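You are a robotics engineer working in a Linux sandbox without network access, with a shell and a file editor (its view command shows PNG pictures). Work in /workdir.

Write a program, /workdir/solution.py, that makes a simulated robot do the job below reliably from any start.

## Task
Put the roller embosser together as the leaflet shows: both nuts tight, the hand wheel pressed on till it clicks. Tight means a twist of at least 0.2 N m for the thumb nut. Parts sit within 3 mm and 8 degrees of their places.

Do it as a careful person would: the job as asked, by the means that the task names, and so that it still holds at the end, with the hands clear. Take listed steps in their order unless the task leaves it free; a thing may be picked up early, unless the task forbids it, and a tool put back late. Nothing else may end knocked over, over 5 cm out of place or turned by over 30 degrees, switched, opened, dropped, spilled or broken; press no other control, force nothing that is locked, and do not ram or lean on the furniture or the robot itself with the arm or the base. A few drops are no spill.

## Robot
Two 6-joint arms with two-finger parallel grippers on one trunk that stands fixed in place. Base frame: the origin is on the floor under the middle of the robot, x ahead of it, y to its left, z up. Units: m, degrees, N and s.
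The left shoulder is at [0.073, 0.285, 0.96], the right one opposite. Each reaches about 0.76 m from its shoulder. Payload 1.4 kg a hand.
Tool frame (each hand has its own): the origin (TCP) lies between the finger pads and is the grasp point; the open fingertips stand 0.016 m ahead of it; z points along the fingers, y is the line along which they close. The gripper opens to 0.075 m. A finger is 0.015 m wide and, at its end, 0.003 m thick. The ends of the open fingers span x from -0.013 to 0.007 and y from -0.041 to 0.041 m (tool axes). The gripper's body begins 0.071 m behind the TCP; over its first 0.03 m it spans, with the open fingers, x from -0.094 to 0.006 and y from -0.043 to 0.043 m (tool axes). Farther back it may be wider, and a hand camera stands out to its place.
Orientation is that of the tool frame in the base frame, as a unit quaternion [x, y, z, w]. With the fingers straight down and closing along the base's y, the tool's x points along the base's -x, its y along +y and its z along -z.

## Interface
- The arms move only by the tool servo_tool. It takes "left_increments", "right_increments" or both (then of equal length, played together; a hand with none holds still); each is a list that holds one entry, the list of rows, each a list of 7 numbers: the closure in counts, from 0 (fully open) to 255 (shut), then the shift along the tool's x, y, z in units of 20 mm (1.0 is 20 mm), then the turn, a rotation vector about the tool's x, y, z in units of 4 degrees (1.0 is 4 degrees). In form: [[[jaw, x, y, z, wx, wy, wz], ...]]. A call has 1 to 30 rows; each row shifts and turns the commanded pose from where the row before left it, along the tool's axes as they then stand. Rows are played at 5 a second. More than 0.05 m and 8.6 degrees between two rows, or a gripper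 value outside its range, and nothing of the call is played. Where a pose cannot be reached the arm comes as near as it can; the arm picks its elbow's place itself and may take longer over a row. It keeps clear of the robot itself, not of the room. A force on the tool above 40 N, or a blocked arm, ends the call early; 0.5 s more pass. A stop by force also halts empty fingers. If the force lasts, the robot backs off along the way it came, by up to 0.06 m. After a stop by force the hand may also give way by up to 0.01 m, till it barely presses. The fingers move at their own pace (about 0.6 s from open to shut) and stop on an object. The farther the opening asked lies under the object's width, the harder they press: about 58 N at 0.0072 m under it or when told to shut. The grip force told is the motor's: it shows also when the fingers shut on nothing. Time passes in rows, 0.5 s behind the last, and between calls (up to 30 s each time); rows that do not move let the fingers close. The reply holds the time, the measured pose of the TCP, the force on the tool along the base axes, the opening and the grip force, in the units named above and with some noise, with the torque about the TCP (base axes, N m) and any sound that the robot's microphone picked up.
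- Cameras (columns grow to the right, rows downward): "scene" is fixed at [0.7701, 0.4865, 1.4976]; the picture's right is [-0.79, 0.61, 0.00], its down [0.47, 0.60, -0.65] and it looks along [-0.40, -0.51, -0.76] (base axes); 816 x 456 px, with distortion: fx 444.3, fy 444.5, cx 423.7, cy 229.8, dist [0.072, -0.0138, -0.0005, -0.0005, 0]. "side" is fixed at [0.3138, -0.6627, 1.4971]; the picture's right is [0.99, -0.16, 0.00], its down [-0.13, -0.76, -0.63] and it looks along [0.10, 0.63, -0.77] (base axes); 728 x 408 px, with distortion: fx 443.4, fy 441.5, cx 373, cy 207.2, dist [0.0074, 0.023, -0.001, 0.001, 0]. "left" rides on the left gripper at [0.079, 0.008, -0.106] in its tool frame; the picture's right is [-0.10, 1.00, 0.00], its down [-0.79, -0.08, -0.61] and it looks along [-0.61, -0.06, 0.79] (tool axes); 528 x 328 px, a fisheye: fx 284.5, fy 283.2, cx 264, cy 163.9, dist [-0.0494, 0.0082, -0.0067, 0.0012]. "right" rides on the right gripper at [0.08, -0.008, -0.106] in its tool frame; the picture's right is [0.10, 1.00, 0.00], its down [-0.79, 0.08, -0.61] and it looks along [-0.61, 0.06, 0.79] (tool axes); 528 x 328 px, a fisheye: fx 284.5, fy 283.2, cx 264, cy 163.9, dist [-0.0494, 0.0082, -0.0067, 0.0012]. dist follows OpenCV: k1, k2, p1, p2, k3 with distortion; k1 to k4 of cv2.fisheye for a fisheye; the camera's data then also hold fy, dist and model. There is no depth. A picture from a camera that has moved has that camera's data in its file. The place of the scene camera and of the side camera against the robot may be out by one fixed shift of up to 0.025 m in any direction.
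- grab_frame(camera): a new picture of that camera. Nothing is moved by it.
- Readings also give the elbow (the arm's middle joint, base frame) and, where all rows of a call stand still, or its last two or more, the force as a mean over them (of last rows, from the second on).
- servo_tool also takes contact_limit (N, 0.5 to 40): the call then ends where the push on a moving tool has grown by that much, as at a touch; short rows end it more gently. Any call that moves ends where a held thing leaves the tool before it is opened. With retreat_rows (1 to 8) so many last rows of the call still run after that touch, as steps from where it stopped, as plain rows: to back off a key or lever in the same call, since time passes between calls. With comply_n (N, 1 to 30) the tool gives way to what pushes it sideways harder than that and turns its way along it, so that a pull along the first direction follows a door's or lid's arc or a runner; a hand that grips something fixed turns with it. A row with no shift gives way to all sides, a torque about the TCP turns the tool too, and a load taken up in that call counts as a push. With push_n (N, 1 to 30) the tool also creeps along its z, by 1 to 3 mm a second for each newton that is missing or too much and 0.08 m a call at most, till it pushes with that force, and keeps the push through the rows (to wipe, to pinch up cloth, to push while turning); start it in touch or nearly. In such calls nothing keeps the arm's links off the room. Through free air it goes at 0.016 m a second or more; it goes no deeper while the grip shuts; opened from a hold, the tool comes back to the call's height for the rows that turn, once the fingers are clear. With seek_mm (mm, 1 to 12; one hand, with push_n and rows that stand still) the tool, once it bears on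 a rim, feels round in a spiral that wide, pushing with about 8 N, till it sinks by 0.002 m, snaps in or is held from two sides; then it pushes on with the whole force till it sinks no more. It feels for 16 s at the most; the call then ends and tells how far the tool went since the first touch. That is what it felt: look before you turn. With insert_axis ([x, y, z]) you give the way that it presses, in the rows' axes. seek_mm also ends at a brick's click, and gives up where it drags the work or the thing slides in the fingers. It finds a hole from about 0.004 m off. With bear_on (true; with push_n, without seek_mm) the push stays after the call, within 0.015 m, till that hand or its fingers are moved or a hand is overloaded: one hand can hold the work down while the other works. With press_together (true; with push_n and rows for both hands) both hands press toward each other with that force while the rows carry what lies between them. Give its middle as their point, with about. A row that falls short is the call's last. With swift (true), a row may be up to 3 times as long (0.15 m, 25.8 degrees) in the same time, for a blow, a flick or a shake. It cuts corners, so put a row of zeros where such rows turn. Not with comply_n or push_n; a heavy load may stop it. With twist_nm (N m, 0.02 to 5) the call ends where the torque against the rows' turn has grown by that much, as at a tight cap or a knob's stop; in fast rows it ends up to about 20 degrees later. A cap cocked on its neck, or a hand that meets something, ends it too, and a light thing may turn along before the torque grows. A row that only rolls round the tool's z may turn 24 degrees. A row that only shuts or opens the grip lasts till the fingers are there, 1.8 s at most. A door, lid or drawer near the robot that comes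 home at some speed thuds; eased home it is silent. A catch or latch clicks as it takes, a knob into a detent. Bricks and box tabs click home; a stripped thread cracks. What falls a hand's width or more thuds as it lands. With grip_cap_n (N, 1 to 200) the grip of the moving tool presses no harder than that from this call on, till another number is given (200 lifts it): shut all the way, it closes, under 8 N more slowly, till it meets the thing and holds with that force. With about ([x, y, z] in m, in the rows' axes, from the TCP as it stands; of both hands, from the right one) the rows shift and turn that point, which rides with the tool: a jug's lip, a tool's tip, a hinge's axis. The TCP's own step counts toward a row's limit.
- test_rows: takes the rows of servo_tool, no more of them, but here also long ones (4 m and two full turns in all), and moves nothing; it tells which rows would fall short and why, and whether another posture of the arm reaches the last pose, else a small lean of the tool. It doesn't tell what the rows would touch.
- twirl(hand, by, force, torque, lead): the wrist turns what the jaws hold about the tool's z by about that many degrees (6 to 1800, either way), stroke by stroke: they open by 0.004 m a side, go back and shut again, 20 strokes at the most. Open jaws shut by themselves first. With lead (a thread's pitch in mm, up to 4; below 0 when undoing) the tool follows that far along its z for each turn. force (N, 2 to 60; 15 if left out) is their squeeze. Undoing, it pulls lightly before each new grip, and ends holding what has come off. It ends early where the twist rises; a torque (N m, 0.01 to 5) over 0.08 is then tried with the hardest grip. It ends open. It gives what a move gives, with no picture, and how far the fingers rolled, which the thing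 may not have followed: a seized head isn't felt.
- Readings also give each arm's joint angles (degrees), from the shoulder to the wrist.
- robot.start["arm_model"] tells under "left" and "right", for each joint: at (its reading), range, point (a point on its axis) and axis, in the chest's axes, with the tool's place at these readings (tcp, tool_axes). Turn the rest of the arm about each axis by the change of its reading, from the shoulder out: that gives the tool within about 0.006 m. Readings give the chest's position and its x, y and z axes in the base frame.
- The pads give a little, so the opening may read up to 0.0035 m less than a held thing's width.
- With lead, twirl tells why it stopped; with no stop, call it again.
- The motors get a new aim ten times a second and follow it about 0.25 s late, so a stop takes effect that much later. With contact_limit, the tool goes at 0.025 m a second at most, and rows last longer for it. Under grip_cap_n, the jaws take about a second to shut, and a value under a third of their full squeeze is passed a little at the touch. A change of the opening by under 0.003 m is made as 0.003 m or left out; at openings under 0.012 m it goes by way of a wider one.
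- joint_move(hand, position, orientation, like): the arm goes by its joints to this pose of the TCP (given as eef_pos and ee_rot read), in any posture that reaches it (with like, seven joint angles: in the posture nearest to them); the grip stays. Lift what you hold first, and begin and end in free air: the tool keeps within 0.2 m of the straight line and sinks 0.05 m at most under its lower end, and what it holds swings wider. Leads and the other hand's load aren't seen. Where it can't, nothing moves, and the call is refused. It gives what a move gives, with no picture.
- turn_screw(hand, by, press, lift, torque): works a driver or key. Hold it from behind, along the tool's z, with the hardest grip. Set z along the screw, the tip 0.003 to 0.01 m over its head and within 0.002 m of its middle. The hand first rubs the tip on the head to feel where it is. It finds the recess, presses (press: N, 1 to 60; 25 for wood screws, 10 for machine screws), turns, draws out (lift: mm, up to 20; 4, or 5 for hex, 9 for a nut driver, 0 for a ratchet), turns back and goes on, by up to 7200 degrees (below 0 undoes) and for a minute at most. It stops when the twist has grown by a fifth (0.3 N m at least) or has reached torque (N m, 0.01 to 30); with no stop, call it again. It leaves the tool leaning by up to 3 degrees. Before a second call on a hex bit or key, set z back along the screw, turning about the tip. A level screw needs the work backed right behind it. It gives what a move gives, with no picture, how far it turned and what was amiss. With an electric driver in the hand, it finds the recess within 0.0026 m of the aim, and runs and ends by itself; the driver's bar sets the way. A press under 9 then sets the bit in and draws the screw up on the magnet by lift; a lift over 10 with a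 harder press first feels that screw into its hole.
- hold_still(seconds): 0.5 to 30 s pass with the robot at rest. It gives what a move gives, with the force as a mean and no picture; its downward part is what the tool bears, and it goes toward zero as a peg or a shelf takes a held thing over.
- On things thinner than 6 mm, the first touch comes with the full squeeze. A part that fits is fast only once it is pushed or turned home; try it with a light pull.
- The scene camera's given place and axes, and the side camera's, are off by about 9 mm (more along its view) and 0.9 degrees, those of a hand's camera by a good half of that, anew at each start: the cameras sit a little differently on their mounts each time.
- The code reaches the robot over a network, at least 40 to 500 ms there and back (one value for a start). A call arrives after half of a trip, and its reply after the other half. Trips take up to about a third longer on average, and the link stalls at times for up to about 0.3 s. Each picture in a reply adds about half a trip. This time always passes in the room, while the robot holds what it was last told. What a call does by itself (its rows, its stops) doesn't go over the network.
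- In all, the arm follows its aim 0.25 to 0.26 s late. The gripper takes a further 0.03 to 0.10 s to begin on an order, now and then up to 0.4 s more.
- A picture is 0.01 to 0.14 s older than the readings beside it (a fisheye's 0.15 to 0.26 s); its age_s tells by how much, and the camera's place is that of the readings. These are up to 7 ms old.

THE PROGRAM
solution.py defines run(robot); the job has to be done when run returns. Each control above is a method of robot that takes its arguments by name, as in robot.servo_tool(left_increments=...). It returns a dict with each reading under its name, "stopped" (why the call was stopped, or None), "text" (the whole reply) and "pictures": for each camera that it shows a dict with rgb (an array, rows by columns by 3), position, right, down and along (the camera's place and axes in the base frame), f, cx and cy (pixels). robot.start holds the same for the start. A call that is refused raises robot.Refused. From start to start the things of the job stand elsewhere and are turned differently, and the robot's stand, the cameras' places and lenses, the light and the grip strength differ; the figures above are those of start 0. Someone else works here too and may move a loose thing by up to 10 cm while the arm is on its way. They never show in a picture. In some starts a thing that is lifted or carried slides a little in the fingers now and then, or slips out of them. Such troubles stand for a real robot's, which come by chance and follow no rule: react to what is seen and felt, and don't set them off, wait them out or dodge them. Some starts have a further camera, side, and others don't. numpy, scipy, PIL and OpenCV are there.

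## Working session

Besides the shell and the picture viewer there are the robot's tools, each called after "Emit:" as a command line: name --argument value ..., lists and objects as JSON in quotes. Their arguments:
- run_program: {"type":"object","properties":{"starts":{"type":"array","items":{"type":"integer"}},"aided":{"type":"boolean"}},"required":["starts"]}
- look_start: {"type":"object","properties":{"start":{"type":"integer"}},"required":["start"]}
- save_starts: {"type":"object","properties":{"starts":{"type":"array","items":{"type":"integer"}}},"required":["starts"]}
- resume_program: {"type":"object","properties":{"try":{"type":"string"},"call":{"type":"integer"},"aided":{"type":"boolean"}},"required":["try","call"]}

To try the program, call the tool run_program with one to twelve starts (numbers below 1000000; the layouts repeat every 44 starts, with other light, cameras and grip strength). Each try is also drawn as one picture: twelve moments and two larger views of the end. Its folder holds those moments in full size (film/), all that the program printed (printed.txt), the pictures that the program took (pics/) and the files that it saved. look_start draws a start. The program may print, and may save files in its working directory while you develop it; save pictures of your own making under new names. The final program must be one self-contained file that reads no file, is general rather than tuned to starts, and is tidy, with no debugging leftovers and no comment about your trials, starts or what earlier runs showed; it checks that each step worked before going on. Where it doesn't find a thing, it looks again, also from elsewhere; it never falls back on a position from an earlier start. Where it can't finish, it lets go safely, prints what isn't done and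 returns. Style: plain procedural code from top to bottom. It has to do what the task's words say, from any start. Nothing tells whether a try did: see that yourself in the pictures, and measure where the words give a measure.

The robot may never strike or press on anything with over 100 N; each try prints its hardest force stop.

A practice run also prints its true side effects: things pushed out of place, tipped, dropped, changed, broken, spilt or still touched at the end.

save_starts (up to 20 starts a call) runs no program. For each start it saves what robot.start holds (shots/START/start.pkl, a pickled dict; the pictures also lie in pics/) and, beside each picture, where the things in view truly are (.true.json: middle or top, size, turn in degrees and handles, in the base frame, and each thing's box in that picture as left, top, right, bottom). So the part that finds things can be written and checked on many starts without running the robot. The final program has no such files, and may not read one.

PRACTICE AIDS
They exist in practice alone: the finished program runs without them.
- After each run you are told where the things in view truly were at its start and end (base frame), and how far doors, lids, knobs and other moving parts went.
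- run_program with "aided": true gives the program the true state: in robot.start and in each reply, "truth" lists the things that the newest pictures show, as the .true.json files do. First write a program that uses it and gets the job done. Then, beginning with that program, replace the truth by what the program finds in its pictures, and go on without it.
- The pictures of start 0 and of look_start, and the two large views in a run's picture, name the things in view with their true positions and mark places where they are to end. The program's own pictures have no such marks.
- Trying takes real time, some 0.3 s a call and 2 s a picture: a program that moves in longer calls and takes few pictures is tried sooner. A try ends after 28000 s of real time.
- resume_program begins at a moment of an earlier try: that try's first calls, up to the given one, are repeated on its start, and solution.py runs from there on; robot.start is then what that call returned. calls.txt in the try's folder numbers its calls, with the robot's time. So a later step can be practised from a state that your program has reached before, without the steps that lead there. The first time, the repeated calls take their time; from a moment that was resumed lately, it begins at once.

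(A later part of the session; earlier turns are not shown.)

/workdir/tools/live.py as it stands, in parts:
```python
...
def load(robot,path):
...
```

```bash
cd /workdir; cat > scratch/r2.py <<'EOF'
import pickle,sys,numpy as np
R=[r for f in sys.argv[1:] for r in pickle.load(open(f,'rb'))]
for k in ['frame','bridge','feed','rubber','flower','wheel','pad','half','double','nut']:
    t=[r for r in R if r['kind']==k and r['err']<.008];f=[r for r in R if r['kind']==k and r['err']>.016]
    q=lambda rows,key:np.percentile([key(r) for r in rows],[0,5,50,95,100]).round(2).tolist() if rows else None
    print(k,len(t),len(f))
    for n,key in(('seen',lambda r:r['seen']),('support',lambda r:r['support']),('distinct',lambda r:r['distinct']),('d*seen',lambda r:r['distinct']*r['seen']),('colour',lambda r:r['colour']),('bare',lambda r:r['bare'])):
        if k in('double','nut','half','pad'): print('   %9s'%n,q(t,key),q(f,key))
print('true not taken / false taken or near')
for r in R:
    if (r['err']<.008 and not r['taken']) or (r['err']>.016 and (r['taken'] or r['kind'] in('double','nut') and r['support']>.42)):
        print(r['run'],r['kind'],'T' if r['err']<.008 else 'F',r['taken'],r['at'],' '.join('%s %.2f'%(k,r[k]) for k in('seen','support','distinct','colour','bare')))
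EOF
python scratch/r2.py scratch/r_old0.pkl scratch/r_old1.pkl; cat scratch/s2.py
```

```text
frame 60 0
bridge 60 0
feed 60 0
rubber 60 0
flower 60 0
wheel 60 0
pad 120 0
        seen [298.66, 449.34, 552.79, 596.87, 619.57] None
     support [0.38, 0.43, 0.56, 0.65, 0.67] None
    distinct [0.13, 0.19, 0.3, 0.41, 0.48] None
      d*seen [74.45, 103.14, 162.0, 220.43, 275.34] None
      colour [0.3, 0.4, 0.61, 0.74, 0.79] None
        bare [0.0, 0.0, 0.0, 0.01, 0.04] None
half 239 3
        seen [401.54, 513.64, 611.97, 766.9, 825.41] [362.46, 375.01, 487.96, 555.59, 563.1]
     support [0.34, 0.45, 0.54, 0.61, 0.63] [0.09, 0.1, 0.23, 0.28, 0.28]
    distinct [0.13, 0.21, 0.28, 0.35, 0.4] [-0.1, -0.08, 0.05, 0.06, 0.06]
      d*seen [75.98, 118.4, 174.49, 234.69, 258.12] [-35.95, -30.04, 23.11, 33.89, 35.08]
      colour [-0.27, -0.07, 0.47, 0.66, 0.77] [-0.71, -0.69, -0.52, -0.47, -0.46]
        bare [0.0, 0.0, 0.0, 0.02, 0.16] [0.02, 0.08, 0.63, 0.84, 0.87]
double 115 90
        seen [456.31, 704.47, 845.83, 989.49, 1015.79] [176.9, 514.36, 899.13, 1011.43, 1084.89]
     support [0.36, 0.42, 0.53, 0.62, 0.64] [0.11, 0.13, 0.17, 0.38, 0.58]
    distinct [0.06, 0.18, 0.29, 0.38, 0.42] [-0.01, 0.01, 0.03, 0.08, 0.31]
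      d*seen [49.55, 139.29, 237.38, 359.09, 403.17] [-9.83, 5.65, 29.4, 63.36, 296.99]
      colour [-0.51, -0.35, 0.27, 0.85, 0.89] [-0.81, -0.41, -0.02, 0.34, 0.88]
        bare [0.0, 0.01, 0.14, 0.5, 0.6] [0.01, 0.13, 0.31, 0.57, 0.87]
nut 117 11
        seen [210.69, 317.0, 371.88, 415.91, 429.1] [198.9, 209.31, 253.95, 295.29, 316.32]
     support [0.52, 0.65, 0.78, 0.86, 0.87] [0.18, 0.2, 0.26, 0.37, 0.37]
    distinct [0.29, 0.4, 0.54, 0.65, 0.67] [-0.02, -0.02, 0.02, 0.18, 0.2]
      d*seen [107.4, 133.95, 202.83, 243.18, 267.37] [-6.23, -4.65, 4.59, 48.56, 54.93]
      colour [-0.42, -0.09, 0.47, 0.77, 0.86] [-0.59, -0.56, 0.13, 0.77, 0.78]
        bare [0.0, 0.0, 0.03, 0.31, 0.49] [0.0, 0.0, 0.1, 0.51, 0.53]
true not taken / false taken or near
036_start420 double T False [300. -33. 758.] seen 837.26 support 0.38 distinct 0.16 colour -0.14 bare 0.29
039_start591 double F True [ 262. -290.  751.] seen 797.72 support 0.41 distinct 0.07 colour 0.27 bare 0.25
040_start656 double T False [557.  55. 762.] seen 778.50 support 0.36 distinct 0.20 colour 0.50 bare 0.12
040_start656 double T False [557.  55. 762.] seen 759.31 support 0.37 distinct 0.20 colour 0.50 bare 0.12
041_start724 double F True [180. 335. 748.] seen 176.90 support 0.40 distinct 0.09 colour 0.01 bare 0.42
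040_start650 double F True [380.  -3. 763.] seen 946.87 support 0.58 distinct 0.31 colour 0.88 bare 0.01
044_start932 double T False [ 467. -332.  763.] seen 456.31 support 0.64 distinct 0.33 colour 0.00 bare 0.09
# replays the search for a kind on a run's pictures. usage: s2.py RUN pkl kind x y z from to [drop]
import sys,glob,os; sys.path[:0]=['/workdir/tools']
import live
from live import *
live.log=lambda *a:None
run,pk,kind=sys.argv[1:4];P=np.array(sys.argv[4:7],float);a,b=map(int,sys.argv[7:9])
cell=load(None,f'runs/{run}/{pk}.pkl');views=[]
for f in sorted(glob.glob(f'runs/{run}/pics/*.png')):
    n=os.path.basename(f)[:-4]
    if n.endswith(('left','right')) and a<=int(n.split('_')[0])<=b:
        v=prepare(cell,file_view(cell,f[:-4],.014));v['name']=n;views.append(v)
print('missing',missing(cell,kind),'mirages',np.round(cell['mirages'],3).tolist())
images=[evidence(v,kind) for v in views]
def show(t):
    return t and 'at %s tilt %.0f sup %.2f dist %.2f bare %.2f col %.2f seen %.0f ok %s'%(t['pose'][:3,3]*1000,angle_between(t['pose'][:3,2],Z),t['support'],t['distinct'],t['bare'],t['colour'],t['seen'],borne_out(t))
L=likely_places(cell,views,images,kind,8)
for place,turns in L:
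    print((place*1000).round(),'off %.0f'%(1000*np.linalg.norm((place-P)[:2])),show(fit_at(cell,views,images,kind,place,turns,cell['things'],.02 if kind=='double' else .008)))
turns=[pose(cell['mat']['pose'][:3,:3])@o for o in orientations(kind)];place=np.r_[P[:2],ground_height(cell,P)]
t=fit_at(cell,views,images,kind,place,turns,cell['things']);print('AT TRUTH',apply(inverse(cell['mat']['pose']),P)*1000,show(t),[views[k]['name'] for k in best_views(views,place,3)])
ab=from_above(cell,views,images,{"double": 20}.get(kind,10)*MM)[0]
M=[fit_at(cell,views,images,kind,*L[0],cell["things"])];out=[crop(views[k],M,cell["things"],50) for k in best_views(views,L[0][0],1)]+[crop(views[k],[t]+cell["things"],cell['things'],50) for k in best_views(views,place,3)]
A=cv2.cvtColor(cv2.resize(((ab+1)*127).clip(0,255).astype(np.uint8),None,fx=400/ab.shape[0],fy=400/ab.shape[0]),cv2.COLOR_GRAY2RGB)
top=np.hstack(out);W=max(top.shape[1],A.shape[1]);pad=lambda i:np.pad(i,((0,0),(0,W-i.shape[1]),(0,0)))
cv2.imwrite('scratch/v.png',np.vstack([pad(top),pad(A)])[:,:,::-1])
print("overlaps",[o["kind"] for o in cell["things"] if overlap(t,o)])
```

```bash
cd /workdir; cat src/e_fit.py; cat src/n_check.py
```

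```text
# ---------------------------------------------------------------- fitting shapes to the views

def spread_of(metres, degrees, axes=np.eye(3)):
    """The covariance of a pose that is known so well along and about the given axes."""
    both = np.kron(np.eye(2), axes)
    return both @ np.diag(np.r_[np.ones(3) * metres, np.radians(np.ones(3) * degrees)] ** 2) @ both.T


def make_thing(kind, where, spread=None):
    return {"kind": kind, "shape": SHAPES[kind], "pose": where, "spread": spread, "seat": None, "unsure": False, "misses": 0}


STAND = make_thing("stand", np.eye(4))


def make_view(arm, picture, opening):
    view = {"rgb": picture["rgb"], "lens": {key: picture[key] for key in ("f", "fy", "cx", "cy", "dist")}, "arm": arm,
            "opening": opening, "read": given_pose(picture) @ inverse(arm["given mount"]), **edge_images(picture["rgb"])}
    view["camera"] = expected_camera(view)
    return view


def expected_camera(view, step=np.zeros(14)):
    arm = view["arm"]
    return true_tool(arm, view["read"], arm["error"] + step) @ arm["mount"]


def hidden(view, points, others):
    """Which points the gripper or one of the other things covers."""
    mount, eye = view["arm"]["mount"], view["camera"][:3, 3]
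    in_tool = apply(mount @ inverse(view["camera"]), points)
    covered = blocked(gripper_shape(view["opening"])["pieces"][:7], in_tool, mount[:3, 3], 0.7 * MM, 1.2 * MM)
    lines = unit(points - eye)
    for other in list(others) + [STAND] * int(eye[0] < 0.17):
        near = (np.linalg.norm(np.cross(lines, other["pose"][:3, 3] - eye), axis=1) < other["shape"]["radius"] + MM) & ~covered
        if near.any() and other["kind"] != "mat":
            back = inverse(other["pose"])
            covered[near] = blocked(other["shape"]["pieces"], apply(back, points[near]), apply(back, eye), 0.4 * MM, 1.5 * MM)
    return covered


def visible_outline(view, thing, others):
    """The points and tangents, in the thing's frame, of the edges that the view can show."""
    where = inverse(view["camera"]) @ thing["pose"]
    points, tangents = outline(thing["shape"], inverse(where)[:3, 3])
    keep = in_picture(view, project(view["lens"], apply(where, points)), -20)
    keep[keep] = ~hidden(view, apply(thing["pose"], points[keep]), [other for other in others if other is not thing])
    return points[keep], tangents[keep]


def edges_of(view, thing, points, tangents):
    return drawn_edges(view, inverse(view["camera"]) @ thing["pose"], points, tangents, thing["shape"]["step"])


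def edge_terms(view, edges, reach):
    """How far each edge point has to move, its weight, and how well the picture already bears it out."""
    offsets, sure = match_edges(view, edges, reach)
    weights = 0.5 * sure * edges["length"] / (1 + (offsets / (0.3 * reach)) ** 2) ** 2
    return offsets, weights, sure * np.exp(-0.5 * (offsets / 0.8) ** 2)


def adjust(views, things, reaches, others=(), cameras=None, learn=()):
    """Moves the things, the cameras (if their spread is given) and the errors of the arms in learn till the edges fit.

    Each thing gets the length of its edges in view (pixels) and the share of them that is borne out."""
    first_camera, first_arm = 6 * len(things), 6 * (len(things) + len(views))
    priors = [(thing.get("expected", thing["pose"]), np.linalg.inv(thing["spread"])) for thing in things]
    errors, outlines = [arm["error"] for arm in learn], {}
    for turn_number, reach in enumerate(reaches):
        size = first_arm + 14 * len(learn)
        matrix, pull = np.eye(size) * 1e-6, np.zeros(size)

        def add(columns, slopes, weights, wanted):
            weighted = slopes.T * weights if weights.ndim == 1 else slopes.T @ weights
            matrix[np.ix_(columns, columns)] += weighted @ slopes
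            pull[columns] += weighted @ wanted

        for j, thing in enumerate(things):
            own = np.arange(6 * j, 6 * j + 6)
            add(own, np.eye(6), priors[j][1], gap(thing["pose"], priors[j][0]))
            lengths, borne = 1e-9, 0.0
            for i, view in enumerate(views):
                if turn_number % 3 == 0:
                    outlines[i, j] = visible_outline(view, thing, others)
                edges = edges_of(view, thing, *outlines[i, j])
                if len(edges["points"]) > 5:
                    offsets, weights, agrees = edge_terms(view, edges, reach)
                    lengths, borne = lengths + edges["length"].sum(), borne + agrees @ edges["length"]
                    eye = view["camera"]
                    slopes, points = edges["slope"] @ eye[:3, :3].T, apply(eye, edges["points"])
                    slopes = np.c_[slopes, np.cross(points - thing["pose"][:3, 3], slopes), -slopes, -np.cross(points - eye[:3, 3], slopes)]
                    columns = own if cameras is None else np.r_[own, first_camera + 6 * i + np.arange(6)]
                    add(columns, slopes[:, :len(columns)], weights, offsets)
            thing["seen"], thing["support"] = lengths, borne / lengths
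        for i, view in enumerate(() if cameras is None else views):
            expected, columns, slopes = expected_camera(view), first_camera + 6 * i + np.arange(6), np.eye(6)
            for k, arm in enumerate(learn):
                if arm is view["arm"]:
                    columns = np.r_[columns, first_arm + 14 * k + np.arange(14)]
                    slopes = np.c_[slopes, np.transpose([gap(expected, expected_camera(view, step)) for step in np.eye(14) * 1e-4]) * -1e4]
            add(columns, slopes, np.linalg.inv(cameras), gap(view["camera"], expected))
        for k, arm in enumerate(learn):
            add(first_arm + 14 * k + np.arange(14), np.eye(14), arm["error weights"], errors[k] - arm["error"])
        spreads = np.linalg.inv(matrix)
        step = spreads @ pull
        for j, thing in enumerate(things):
            thing["pose"] = nudged(thing["pose"], step[6 * j:6 * j + 6])
        for i, view in enumerate(views):
            view["camera"] = nudged(view["camera"], step[first_camera + 6 * i:][:6])
        for k, arm in enumerate(learn):
            own = slice(first_arm + 14 * k, first_arm + 14 * k + 14)
            arm["error"], arm["fit weights"] = arm["error"] + step[own], np.linalg.inv(spreads[own, own])


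def agreement(field, pixels, normals):
    """How well a line field bears out edges at these pixels (-1 to 1)."""
    found = sample(field, pixels)
    return found[..., 0] * (normals[..., 0] ** 2 - normals[..., 1] ** 2) + found[..., 1] * 2 * normals[..., 0] * normals[..., 1]


def find_mount(arm, views):
    """Finds where the camera sits on its hand from the fingers' outline. Returns the share of it that fits."""
    def edges_in(view, mount):
        return drawn_edges(view, inverse(mount), *finger_edges(view["opening"]), 0.8 * MM)

    mount = arm["given mount"]
    moves = np.stack(np.meshgrid(*[np.arange(-14, 14.1, 1.5) * MM] * 3), -1).reshape(-1, 3)
    scores = -np.linalg.norm(moves, axis=1)
    for view in views:
        edges = {key: values[::4] for key, values in edges_in(view, mount).items()}
        pixels = project(view["lens"], (edges["points"] - (moves @ mount[:3, :3])[:, None]).reshape(-1, 3))
        scores = scores + agreement(line_field(view, 1.5), pixels.reshape(len(moves), -1, 2), edges["normals"]).mean(1)
    mount = shift(*moves[np.argmax(scores)]) @ mount
    for reach in (5, 4, 3, 3, 2, 2):
        matrix = np.linalg.inv(spread_of(6 * MM, 0.4))
        pull, support = matrix @ gap(mount, arm["given mount"]), []
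        for view in views:
            edges = edges_in(view, mount)
            offsets, weights, agrees = edge_terms(view, edges, reach)
            slopes = -np.c_[edges["slope"] @ mount[:3, :3].T, np.cross(edges["points"], edges["slope"]) @ mount[:3, :3].T]
            matrix, pull = matrix + slopes.T * weights @ slopes / len(views), pull + slopes.T @ (weights * offsets) / len(views)
            support.append(agrees.mean())
        mount = nudged(mount, np.linalg.solve(matrix, pull))
    arm["mount"] = mount
    return max(support)


def thinned(edges, count):
    """So many of the edge points, evenly spread along the edges."""
    total = np.cumsum(edges["length"])
    chosen = np.searchsorted(total, spaced(0, total[-1], total[-1] / count))
    return {key: values[chosen] for key, values in edges.items()}


def search_step(shown, pivot, spread, count=700):
    """The small step of things that best brings their edges onto the lines of the views. Shown holds views with edges."""
    rng, root, groups = np.random.default_rng(0), np.linalg.cholesky(spread), []
    for view, edges in shown:
        if edges["length"].sum() > 40:
            edges = thinned(edges, 120)
            drift = edges["drift"] @ view["camera"][:3, :3].T
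            drift = np.dstack([drift, np.cross((apply(view["camera"], edges["points"]) - pivot)[:, None], drift)])
            groups.append((line_field(view, 2.0), edges, (drift @ root).reshape(-1, 6)))
    tries = np.vstack([np.zeros(6), rng.normal(size=(2 * count, 6))])
    for shrink in (0.5, 0.3, 0.18, 0.1, 0):
        scores = -0.004 * (tries ** 2).sum(1)
        for field, edges, drift in groups:
            pixels = edges["pixels"] + (tries @ drift.T).reshape(len(tries), -1, 2)
            scores += agreement(field, pixels, edges["normals"]).mean(1) / len(groups)
        best = tries[np.argsort(-scores)[:15]]
        tries = np.vstack([best, best[rng.integers(15, size=count // 2)] + shrink * rng.normal(size=(count // 2, 6))])
    return root @ best[0]


def search_camera(view, things, others, spread):
    """Roughly aligns a view's camera with things whose places are known. The spread is that of the tool."""
    pivot = (view["camera"] @ inverse(view["arm"]["mount"]))[:3, 3]
    parts = [edges_of(view, thing, *visible_outline(view, thing, others)) for thing in things]
    edges = {key: np.concatenate([part[key] for part in parts]) for key in parts[0]}
    view["camera"] = nudged(view["camera"], -search_step([(view, edges)], pivot, spread), pivot)


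def search_thing(views, thing, others):
    """Roughly aligns a thing with the views, within its spread."""
    shown = [(view, edges_of(view, thing, *visible_outline(view, thing, others))) for view in views]
    thing["pose"] = nudged(thing["pose"], search_step(shown, thing["pose"][:3, 3], thing["spread"]))


# ---------------------------------------------------------------- checking that a part sits

# In the frame, brass mirrors the pink round it.
COLOURS_IN_FRAME = dict(COLOURS, half=((0.6, -1.1, -0.6), (0.3, 0.3, 0.6)))
# How far (mm) before their places a nut and the hand wheel stand till they are screwed or pressed home.
STARTED_RISES = {"nut": (0.6, 6, 7.3), "wheel": (0.5, 2, 3.5, 5)}


def side_view(cell, arm, thing, earlier):
    """A slanting view of a part in the frame, from a new side that shows well how far in it is."""
    go_to_see(cell, arm, thing, guide_axes(thing["kind"]).T[2:] @ cell["frame"]["pose"][:3, :3].T, earlier)
    return look_at_frame(cell, arm)


def stuck_poses(kind, place, least):
    """Poses in the frame in which a part may have stuck on its way in: level or, if it is long, with one end up."""
    rises = np.arange(least + 3.2 * MM, entry_rise(kind, place) + 4 * MM, 2.5 * MM)
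    found = [shift(*rise * guide_axes(kind)[:, 2]) @ place for rise in rises]
    if SHAPES[kind]["radius"] > 0.04:
        span = 2 * (FEED_X if kind == "feed" else SLOT_X) * MM
        found += [shift(z=rise / 2) @ place @ turn(Y, side * np.degrees(rise / span)) for rise in rises[1:] for side in (-1, 1)]
    return found


def colour_share(views, thing, others):
    """The share of a part's visible surface that has its own colour rather than that of the frame or the mat."""
    shares = [[0.0]]
    for view in views:
        points = apply(thing["pose"], thing["shape"]["skin"])
        pixels = project(view["lens"], apply(inverse(view["camera"]), points))
        toward = unit(view["camera"][:3, 3] - points)
        facing = (thing["shape"]["normals"] @ thing["pose"][:3, :3].T * toward).sum(1) > 0.3
        shown = facing & in_picture(view, pixels) & ~hidden(view, points + 0.5 * MM * toward, others + [thing])
        features = sample(colour_features(view), pixels)[shown]
        rivals = 0.3 + bell(features, *COLOURS["mat"]) + bell(features, *COLOURS["frame"])
        shares.append(bell(features, *COLOURS_IN_FRAME[thing["kind"]]) > rivals)
    return np.concatenate(shares).mean()


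def fit_in_frame(cell, views, thing, poses):
    """The part's best fit close to one of these poses in the frame, marked with whether the views bear it out."""
    kind, others = thing["kind"], [other for other in cell["things"] if other is not thing]
    spread = spread_of((2 * MM if kind in ROLLERS else 0.6 * MM, 0.6 * MM, 0.5 * MM), 0.8, cell["frame"]["pose"][:3, :3])
    guesses = [make_thing(kind, cell["frame"]["pose"] @ where, spread) for where in poses]
    for guess in guesses:
        adjust(views, [guess], (3, 2, 2), others)
    best = max(guesses, key=lambda guess: guess["support"])
    coloured = colour_share(views, best, others) > 0.5
    best["there"] = best["support"] > 0.17 and coloured or best["support"] > 0.26 and kind not in SLIDERS
    return best


def note_stuck(cell, thing, where):
    """Notes that a part is in the frame at this pose and has to come out again."""
    thing["seat"], thing["pose"] = {"pose": inverse(cell["frame"]["pose"]) @ where, "stuck": True}, where


def sits(cell, arm, thing, place, started=False):
    """Whether a part is in its place, or just started on its stud or stub. If it isn't, notes where it is stuck, or looks for it."""
    kind, views = thing["kind"], []
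    rises = np.array(STARTED_RISES[kind] if started else (0, 1.3)) * MM
    thing["seat"], thing["pose"] = place, cell["frame"]["pose"] @ place["pose"]
    for lead in (0.06, 0.04, 0.0):
        views.append(side_view(cell, arm, thing, views))
        seated = fit_in_frame(cell, views, thing, [shift(*rise * guide_axes(kind)[:, 2]) @ place["pose"] for rise in rises])
        stuck = fit_in_frame(cell, views, thing, stuck_poses(kind, place["pose"], rises[-1]))
        if seated["there"] and (seated["support"] > stuck["support"] + lead or not stuck["there"]):
            return True
    if stuck["there"]:
        note_stuck(cell, thing, stuck["pose"])
    else:
        look_for(cell, thing)
    return False
```

```bash
cd /workdir; cat src/k_plan.py
```

```text
# ---------------------------------------------------------------- planning how to take a part and where to put it

def seat(kind, name, y, z, x=0.0, turned=np.eye(4)):
    return {"kind": kind, "name": name, "pose": shift(x * MM, y * MM, z * MM) @ turned}


def pair(kind, name, z, turned=np.eye(4)):
    return [seat(kind, name, AXIS_Y, z, x, turned) for x in (-SLOT_X, SLOT_X)]


# The parts' places in the frame, in the leaflet's order.
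SEATS = (pair("half", "lower half bearing", SILL + 7) + [seat("rubber", "rubber roller", AXIS_Y, SILL + 14)]
         + pair("double", "double bearing", SILL + 29) + [seat("flower", "flower roller", AXIS_Y, SILL + 44)]
         + pair("half", "upper half bearing", SILL + 51, turn(X, 180)) + pair("pad", "spring pad", SILL + 64)
         + [seat("bridge", "top bridge", AXIS_Y, POST_TOP + 3)]
         + [seat("nut", "thumb nut", AXIS_Y + s * STUD_Y, POST_TOP + 11, s * SLOT_X) for s in (-1, 1)]
         + [seat("feed", "feed plate", FEED_Y, FEED_TOP + 5.5), seat("wheel", "hand wheel", AXIS_Y, SILL + 14, 104)])
SLIDERS = ("half", "double", "pad")
SMALL = SLIDERS + ("nut",)
HALF_TURNS = [np.eye(4), turn(Z, 180)]
ALL_HALF_TURNS = HALF_TURNS + [turn(X, 180), turn(Y, 180)]
ROLLS = [turn(X, angle) for angle in range(0, 360, 10)]
# The turns after which a part is the same as before.
SYMMETRIES = {"half": HALF_TURNS, "double": ALL_HALF_TURNS, "pad": ALL_HALF_TURNS, "bridge": HALF_TURNS, "feed": HALF_TURNS,
              "rubber": ROLLS, "flower": ROLLS, "wheel": ROLLS, "nut": [turn(Z, angle) for angle in range(0, 360, 15)]}
# These parts look the same from both sides. They go on the way round that they lie: a nut threads on from one side only.
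TURNED_OVER = {"nut": turn(X, 180), "wheel": turn(Z, 180)}
LOOK_ALIKES = dict(SYMMETRIES, **{kind: SYMMETRIES[kind] + [one @ over for one in SYMMETRIES[kind]] for kind, over in TURNED_OVER.items()})


def patch(*boxes):
    """Points a millimetre apart on flat boxes."""
    grids = [np.meshgrid(*[spaced(*sorted(span), 1) for span in np.reshape(box, (3, 2))]) for box in boxes]
    return np.vstack([np.stack(grid, -1).reshape(-1, 3) for grid in grids])


def pinches(axis, width, lobes, anchors, depths, least, angles=range(0, 360, 10), extra=0.0):
    """Grasps across an axis, with an anchor so far before the TCP, whose fingers cover the least area (mm2) of each lobe."""
    closing, first, found = np.eye(3)[axis], Z if axis < 2 else X, []
    for angle in angles:
        along = -spin(np.radians(angle) * closing) @ first
        for sign in (1, -1):
            axes = np.transpose([np.cross(sign * closing, along), sign * closing, along])
            for anchor in anchors:
                for aside, depth in [(aside, depth) for aside in (0, -4) for depth in depths]:
                    tcp = anchor - axes @ (aside, 0, depth)
                    x, _, z = np.transpose((np.vstack(lobes) - tcp) @ axes)
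                    covered = (z < 14.5) & (x < 5.5) & (x > np.interp(-z, -FINGER[:, 0], FINGER[:, 1]) + 1)
                    area = min(part.sum() for part in np.split(covered, len(lobes)))
                    if area >= least:
                        cost = extra + 12 * np.sqrt(least / area) + 0.3 * abs(aside) + 0.08 * np.linalg.norm(anchor)
                        found.append((pose(axes, tcp * MM), width * MM, cost, axis))
    return found


def slider_grasps(height, upper, lower):
    top, middle = height / 2, [np.zeros(3)]
    face = patch((0, 0, -5.5, 5.5, lower - top, top - upper), *[(0, 0, t * 5.5, t * 16, -top, top) for t in (-1, 1)])
    depths = (5, 9, 12, 15, 19) if height > 20 else (5, 8, 10, 11.5, 13, 14.5)
    flanges = {s: patch((s * 6.5, s * 9.5, 0, 0, -top, top)) for s in (-1, 1)}
    return (pinches(0, 19, [face], middle, depths, 40)
            + pinches(1, 32, list(flanges.values()), middle, depths, 5, extra=8)
            + [grasp for s, flange in flanges.items() for grasp in pinches(1, 32, [flange], [s * 8 * X], (6, 10), 22, extra=30)]
            + pinches(2, height, [patch((-9.5, 9.5, t * 5.5, t * 11, 0, 0)) for t in (-1, 1)], middle, (5, 8, 10), 8, extra=5))


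def make_grasps(kind):
    """The grasps of a kind of part: poses of the tool in its frame, widths, costs and closing axes."""
    steep, middle = range(-50, 51, 10), [np.zeros(3)]
    if kind in SLIDERS:
        found = slider_grasps(*{"half": (14, 5, 0), "double": (30, 5, 5), "pad": (12, 0, 0)}[kind])
    elif kind in ROLLERS:
        found = pinches(1, 30, [patch((-49, 49, 0, 0, -1.5, 1.5))], np.outer((0, -15, 15, -28, 28), X), (8.5, 10.5), 30, steep)
    elif kind == "bridge":
        found = pinches(1, 24, [patch((-66, 66, 0, 0, -3, 3))], np.outer((0, -25, 25, -50, 50), X),
                        (9, 11, 12.5, 14, 14.7, 15.5), 10, steep)
        found += pinches(0, 24, [patch((80, 80, 13, 30, -3, 3))], [np.array([80, 22.5, 0])], (11, 12.5, 14), 15, steep, 30)
        found += pinches(0, 24, [patch((80, 80, -13, -30, -3, 3))], [np.array([80, -22.5, 0])], (11, 12.5, 14), 15, steep, 30)
    elif kind == "feed":
        found = pinches(1, 44, [patch((-66, 66, 0, 0, -5.5, -1.5))], np.outer((0, -20, 20), X) - 3.5 * Z, (8, 10, 12), 25, steep)
        found += pinches(0, 3, [patch((48.5, 48.5, -22, 22, -1.5, 5.5))], np.outer((-12, 12), Y) + (48.5, 0, 2),
                         (11, 12.5, 14), 20, steep)
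    elif kind == "nut":
        found = pinches(1, 26, [patch((-1.5, 1.5, 0, 0, -5, 5))], middle, (9, 11, 12, 13.5), 12)
        found += pinches(2, 10, [patch((-9, 9, -9, 9, 0, 0))], middle, (10, 14), 40, [90], 5)
    else:
        found = pinches(1, 48, [patch((-7, 7, 0, 0, -1.5, 1.5))], middle, (5, 9, 12, 14), 16, range(-60, 61, 10))
        found += pinches(0, 14, [patch((0, 0, -17, 17, -17, 17))], middle, (10, 18), 60, [0], 5)
    return dict(zip(("poses", "widths", "costs", "axes"), map(np.array, zip(*found))))


def rise_past(pieces, points, direction, margin):
    """How far the points have to move in a direction to be past the convex pieces, grown by the margin, for good."""
    planes, starts = np.vstack(pieces), np.cumsum([0] + [len(piece) for piece in pieces[:-1]])
    slope = planes[:, :3] @ direction
    slope[np.abs(slope) < 1e-6] = 1e-6
    where = (margin - planes[:, 3:] - planes[:, :3] @ points.T) / slope[:, None]
    leave = np.minimum.reduceat(np.where(slope[:, None] > 0, where, np.inf), starts)
    arrive = np.maximum.reduceat(np.where(slope[:, None] < 0, where, -np.inf), starts)
    return leave[arrive < leave].max(initial=-1.0)


def needed_rise(tool, opening, things, direction, margin):
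    """How far the gripper has to be drawn back in a direction to be clear of the things from there on."""
    gripper, rises = gripper_shape(opening), [-1.0]
    for thing in things:
        local = inverse(thing["pose"]) @ tool
        points, corners, way = apply(local, gripper["points"]), thing["shape"]["corners"], direction @ thing["pose"][:3, :3]
        low, high = corners.min(0) - 0.03, corners.max(0) + 0.03
        near = ((points > low) & (points < high)).all(1)
        if near.any():
            rises.append(rise_past(thing["shape"]["pieces"], points[near], way, margin))
            if thing["kind"] not in ("ground", "leaflet", "stand"):
                edges = apply(inverse(local), thing["shape"]["points"][::2])
                rises.append(rise_past(gripper["pieces"], edges[np.abs(edges[:, 1]) < 0.07], -direction @ tool[:3, :3], margin))
    return max(rises)


# The gripper's outermost points: those of a finger, which move with it, and those of the body and the camera.
FINGER_POINTS = np.array([(6, 0, 16), (-4.7, 0, 16), (6, 2.6, 16), (-4.7, 2.6, 16),
                          (-13.2, 2, 8), (-12, 8, -12), (-45, 7, -26), (-94, 10, -42)]) * MM
BODY_POINTS = np.array([(x, y, z) for x, half_width, z in ((-96, 48, -56), (8, 48, -56), (98, 22, -92))
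                        for y in (-half_width, 0, half_width)]) * MM
LEAST_GAP = {"bridge": 0.2 * MM, "nut": 0.8 * MM}
# How far a part may be left to fall or slide into its place, and onto the mat.
MOST_DROP, MOST_DROP_ON_MAT = {"half": 18 * MM, "double": 12 * MM, "pad": 6 * MM, "rubber": 3 * MM, "flower": 3 * MM}, 5 * MM
REGRASP_COST = 45
# The last stretch to a grasp runs along the fingers.
APPROACH = 0.018
# Turns of the tool against a grasp (degrees). A part squares itself in closing fingers, and falls flat where it is let go tipped.
SQUARE = [(0, 0, 0)]
ASKEW = [(a, 0, b) for a in (0, 12, -12, 24, -24) for b in (0, 12, -12, 24, -24)]
TIPPED = [(0, a, 0) for a in (0, 12, -12, 24, -24)]


def outer_points(tools, openings):
    """For each tool pose and opening, the gripper's outermost points."""
    finger = FINGER_POINTS + np.multiply.outer(openings, Y / 2)[:, None]
    points = np.hstack([finger, finger * (1, -1, 1), np.tile(BODY_POINTS, (len(tools), 1, 1))])
    return points @ tools[:, :3, :3].transpose(0, 2, 1) + tools[:, None, :3, 3]


def touching(points, things):
    """Which sets of points have one inside one of the things."""
    found = np.zeros(len(points), bool)
    if len(points):
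        low, high = points.min((0, 1)), points.max((0, 1))
        for thing in things:
            corners = apply(thing["pose"], thing["shape"]["corners"])
            if (corners.min(0) < high).all() and (corners.max(0) > low).all():
                near = ((points > corners.min(0)) & (points < corners.max(0))).all(2) & ~found[:, None]
                found[np.nonzero(near)[0][distance_to(thing["shape"]["pieces"], apply(inverse(thing["pose"]), points[near])) < 0]] = True
    return found


def reach_costs(cell, tools, delicate=False, approach=None):
    """For each arm and tool pose, a cost that grows with the tilt, near the joints' ends and where the arm has failed before."""
    costs, tilts = [], np.degrees(np.arccos(np.clip(-tools[:, 2, 2], -1, 1)))
    for arm in cell["arms"]:
        room = joint_room(arm, tools)
        if approach is not None:
            room = np.minimum(room, joint_room(arm, approach @ tools) + 3)
        close = np.maximum(0.15 - np.hypot(*(tools[:, :2, 3] - arm["shoulder"][:2]).T), 0)
        roll = np.abs(np.degrees(joints_at(arm, tools)[:, 4:])) @ (0.05, 0.03)
        failures = sum((np.linalg.norm(tools[:, :2, 3] - one[:2, 3], axis=1) < 0.03) & ((tools[:, :3, :3] * one[:3, :3]).sum((1, 2)) > 2.88)
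                       for one in arm["shunned"])
        costs.append(np.where(room > 0, 0.2 * np.maximum(9 - room, 0) ** 2 + 1000 * close + roll + 25 * failures, np.inf))
    return np.array(costs) + 0.005 * tilts ** 2 + 0.02 * delicate * np.maximum(tilts - 15, 0) ** 2


def hover_pose(tool):
    return shift(z=0.022) @ tool @ shift(z=-APPROACH)


def obstacles(cell, thing):
    """What the hand has to keep clear of when it handles a part. The leaflet can only stand behind a small part."""
    behind = apply(inverse(cell["mat"]["pose"]) @ thing["pose"], thing["shape"]["corners"])[:, 0].max() - LEAFLET_ON_MAT[0, 3]
    leaflet = make_thing("leaflet", cell["mat"]["pose"] @ shift(max(behind, 0) * (thing["kind"] in SMALL)) @ LEAFLET_ON_MAT)
    return [other for other in cell["things"] + [cell["rests"], cell["rim"], leaflet] if other is not thing]


def station(cell, thing, where, role, skews=SQUARE):
    """A pose where a part is taken, laid down or seated, with the costs of that by arm, variant (symmetry and skew) and grasp."""
    kind = thing["kind"]
    if kind not in cell["grasps"]:
        cell["grasps"][kind] = make_grasps(kind)
    grasps, symmetries = cell["grasps"][kind], np.array(SYMMETRIES[kind] * len(skews))
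    skews = np.repeat(skews, len(SYMMETRIES[kind]), axis=0)
    turns = np.array([nudged(np.eye(4), np.r_[0, 0, 0, np.radians(angles)], 0.01 * Z) for angles in skews])
    poses, sizes = where @ symmetries, np.linalg.norm(skews, axis=1)
    usable, approach = np.einsum("vi,gij,vj->vg", poses[:, 2, :3], grasps["poses"][:, :3, :3], turns[:, :3, 2]) < -0.55, None
    if role == "seat":
        usable &= grasps["axes"] == (0 if kind in SLIDERS + ("feed",) else 1)
        entry = entry_rise(kind, inverse(cell["frame"]["pose"]) @ where)
        approach = shift(*(entry + 7 * MM) * cell["frame"]["pose"][:3, :3] @ guide_axes(kind)[:, 2])
    variant, grasp = np.nonzero(usable)
    tools = poses[variant] @ grasps["poses"][grasp] @ turns[variant]
    drops = {"take": 0 * sizes, "lay": MOST_DROP_ON_MAT + 0.2 * MM * sizes, "seat": 0 * sizes + MOST_DROP.get(kind, 0)}[role]
    points = outer_points(tools, grasps["widths"][grasp] + 5 * MM) + drops[variant, None, None] * Z
    free = ~touching(points, [cell["ground"], STAND] + obstacles(cell, thing))
    costs = np.full((2,) + usable.shape, np.inf, np.float32)
    variant, grasp, reach = variant[free], grasp[free], reach_costs(cell, tools[free], role == "seat" and kind in SMALL, approach)
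    costs[:, variant, grasp] = reach + grasps["costs"][grasp] / 2 + sizes[variant]
    return {"role": role, "poses": poses, "symmetries": symmetries, "turns": turns, "sizes": sizes, "drops": drops,
            "costs": costs, "best": costs.min(1), "checked": {}}


def check_grasp(cell, thing, place, variant, grasp):
    """Raises the cost of a grasp at a station by what stands in its way, and notes how it is done. Returns the rise in cost."""
    kind, grasps, others = thing["kind"], cell["grasps"][thing["kind"]], obstacles(cell, thing)
    tool, width = place["poses"][variant] @ grasps["poses"][grasp] @ place["turns"][variant], grasps["widths"][grasp]
    held, rise, extra = tool @ inverse(grasps["poses"][grasp]), 0.0, np.inf
    way = cell["frame"]["pose"][:3, 0] if (kind, place["role"]) == ("wheel", "seat") else Z
    if place["role"] == "take":
        for side, margin, cost in ((7, 3, 0), (4.5, 2, 6), (3, 0.8, 20)):
            opening = min(width + (2 * side + 0.45 * place["sizes"][variant]) * MM, 0.074)
            if (needed_rise(tool, opening, [cell["ground"]], Z, LEAST_GAP.get(kind, 1.2 * MM)) <= 0
                    and needed_rise(tool, opening, others, -tool[:3, 2], margin * MM) <= 0):
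                eye = apply(hover_pose(tool), cell["arms"][0]["mount"][:3, 3] * (1, 0, 1))
                extra = cost + 40 * blocked(STAND["shape"]["pieces"], thing["pose"][None, :3, 3] - 0.015 * X, eye)[0]
                break
    else:
        opening = width + (5 if place["role"] == "seat" else 12) * MM
        rise = max(needed_rise(tool, opening, others + [cell["ground"]], way, 1.5 * MM), needed_rise(tool, width, others, way, 1.5 * MM), 0)
        if place["role"] == "lay":
            rise = max(rise, cell["mat"]["pose"][2, 3] - apply(held, thing["shape"]["corners"])[:, 2].min())
        if rise <= place["drops"][variant]:
            extra = 700 * rise
    passed = (tool, tool @ shift(z=-APPROACH) if place["role"] == "take" else shift(*0.055 * way[:2]) @ tool)
    if extra < np.inf and any(needed_rise(one, opening, [STAND], Z, 0.01) > 0 for one in passed):
        extra = np.inf
    place["checked"][variant, grasp] = {"opening": opening, "rise": rise, "held": held, "pose": place["poses"][variant],
                                        "symmetry": place["symmetries"][variant], "skew": place["turns"][variant]}
    place["costs"][:, variant, grasp] += extra
    place["best"][:, grasp] = place["costs"][:, :, grasp].min(1)
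    return extra


def cheapest_way(start, stages, goal):
    """The cheapest series of moves from the start by way of up to two stages: its cost, and for each move its ends, arm and grasp."""
    arriving, onward = [goal["best"]], []
    if stages:
        laying, taking = [np.array([stage[end]["best"] for stage in stages]) for end in (0, 1)]
        for _ in range(2):
            onward.append((taking + arriving[-1]).min((1, 2)) + REGRASP_COST)
            arriving.append((laying + onward[-1][:, None, None]).min(0))
    totals = [(start["best"] + table).min() for table in arriving]
    moves, here = [], start
    for level in range(int(np.argmin(totals)), -1, -1):
        arm, grasp = np.unravel_index((here["best"] + arriving[level]).argmin(), here["best"].shape)
        there, following = stages[np.argmin(laying[:, arm, grasp] + onward[level - 1])] if level else (goal, None)
        moves.append((here, there, arm, grasp))
        here = following
    return min(totals), moves


def first_move(cell, thing, start, stages, goal, bound=np.inf):
    """The first move on the cheapest way all of whose grasps are free of obstacles, or None if that costs more than the bound."""
    for _ in range(1500):
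        cost, moves = cheapest_way(start, stages, goal)
        if cost >= bound:
            break
        ends = [(place, place["costs"][arm, :, grasp].argmin(), grasp) for here, there, arm, grasp in moves for place in (here, there)]
        if not any(end[1:] not in end[0]["checked"] and check_grasp(cell, thing, *end) > 2 for end in ends):
            (_, there, arm, grasp), grasps = moves[0], cell["grasps"][thing["kind"]]
            taking, release = [place["checked"][variant, grasp] for place, variant, _ in ends[:2]]
            return {"cost": cost, "thing": thing, "arm": cell["arms"][arm], "final": there["role"] == "seat", "release": release,
                    "grasp": grasps["poses"][grasp], "width": grasps["widths"][grasp],
                    "opening": taking["opening"], "symmetry": taking["symmetry"], "skew": taking["skew"]}
    return None


def room_on_mat(cell, things):
    """For each spot of the grid, how far it is from the things; tall things count as nearer."""
    room = np.full(GRID.shape[:2], np.inf)
    for thing in things:
        points = apply(inverse(cell["mat"]["pose"]) @ thing["pose"], thing["shape"]["skin"])
        for height in (-1, 0.02, 0.04, 0.08):
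            free = np.ones(GRID.shape[:2], np.uint8)
            free[grid_places(points[points[:, 2] > height])] = 0
            room = np.minimum(room, 4 * MM * cv2.distanceTransform(free, cv2.DIST_L2, 5) - 0.6 * max(height, 0))
    return room


def grid_places(points):
    """The rows and columns of the grid's spots nearest to points given on the mat."""
    places = ((points[..., :2] - GRID[0, 0, :2]) / (4 * MM)).round().astype(int)
    return tuple(np.moveaxis(np.clip(places, 0, np.array(GRID.shape[:2]) - 1), -1, 0))


def useful_lies(kind):
    """The ways of lying from which a part can go on toward its place."""
    return [lie for lie, _ in LIES[kind] if lie is UPRIGHT or kind == "half" and lie is not ON_END]


def resting_places(cell, thing, lies, avoid=()):
    """Poses in which the part can lie on the mat: for each lie, heading and arm, one that it reaches well and that has room round it."""
    kind, mat, found = thing["kind"], cell["mat"]["pose"], []
    room = room_on_mat(cell, cell["things"] + [cell["rests"]] + list(avoid))
    spots = GRID[::3, ::3][(np.abs(GRID[::3, ::3, :2]) < (MAT_HALF - 30) * MM).all(2)]
    distances = [np.abs(np.linalg.norm((apply(mat, spots) - arm["shoulder"])[:, :2], axis=1) - 0.31) for arm in cell["arms"]]
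    for lie in lies:
        for yaw in range(0, 360 if kind == "wheel" or lie is ON_SIDE else 180, 20):
            outline_points = spots[:, None] + apply(turn(Z, yaw) @ lie, thing["shape"]["points"][::12])
            crowding = 4 * np.maximum(0.03 - room[grid_places(outline_points)].min(1), 0)
            crowding += 2 * np.maximum(np.abs(outline_points[..., :2]) - MAT_HALF * MM, 0).max((1, 2))
            for distance in distances:
                best = np.argmin(distance + crowding + (crowding > 0.1))
                found.append(resting(cell, kind, mat @ shift(*spots[best]) @ turn(Z, yaw) @ lie))
    return found


def plan_move(cell, things, where):
    """The next move of whichever of the parts is most easily brought to a pose in the frame, or None."""
    kind, best = things[0]["kind"], None
    goal, useful, every = station(cell, things[0], where, "seat"), useful_lies(kind), [lie for lie, _ in LIES[kind]]
    for taking, lies, laying, good_enough in ((SQUARE, [], None, 55), (ASKEW, [], None, 70), (ASKEW, useful, SQUARE, 130),
                                              (ASKEW, useful, TIPPED, 260), (ASKEW, every, TIPPED, np.inf)):
        places = resting_places(cell, things[0], lies) if lies and kind not in ROLLERS else []
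        stages = [(station(cell, things[0], place, "lay", laying if kind in SMALL else SQUARE), station(cell, things[0], place, "take"))
                  for place in places]
        for thing in things:
            start = station(cell, thing, thing["pose"], "take", taking if kind in SMALL + ("bridge",) else SQUARE)
            best = first_move(cell, thing, start, stages, goal, best["cost"] if best else np.inf) or best
        if best and best["cost"] < good_enough:
            break
    return best


def plan_aside(cell, thing, avoid):
    """A move of a part to a free spot that is clear of the things to be avoided, or None."""
    kind, best = thing["kind"], None
    start = station(cell, thing, thing["pose"], "take", ASKEW if kind in SMALL else SQUARE)
    for lies in (useful_lies(kind), [lie for lie, _ in LIES[kind]]):
        for place in [] if best else resting_places(cell, thing, lies, avoid):
            goal = station(cell, thing, place, "lay", TIPPED if kind in SMALL else SQUARE)
            best = first_move(cell, thing, start, [], goal, best["cost"] if best else np.inf) or best
    return best


def plan_return(cell, arm):
    """How to lay the held part down again: where it was taken if that is easy with the present grip, else on a free spot."""
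    thing, back, side = arm["held"], arm["way back"], int(arm is cell["arms"][1])
    kind, grasp = thing["kind"], inverse(arm["in hand"])
    on_table = back["pose"][2, 3] < cell["mat"]["pose"][2, 3] + 0.03
    if kind in ROLLERS or on_table and reach_costs(cell, (back["held"] @ grasp)[None])[side, 0] < 12:
        return back
    as_held = dict(cell, grasps={kind: {"poses": grasp[None], "widths": np.array([arm["width"]]), "costs": np.zeros(1)}})
    places = [station(as_held, thing, place, "lay", TIPPED) for place in resting_places(cell, thing, useful_lies(kind))]
    costs = np.array([place["costs"][side, :, 0] for place in places])
    for k, variant in zip(*np.unravel_index(np.argsort(costs, None)[:40], costs.shape)):
        if costs[k, variant] < np.inf and check_grasp(as_held, thing, places[k], variant, 0) < np.inf:
            return places[k]["checked"][variant, 0]
    return back
```

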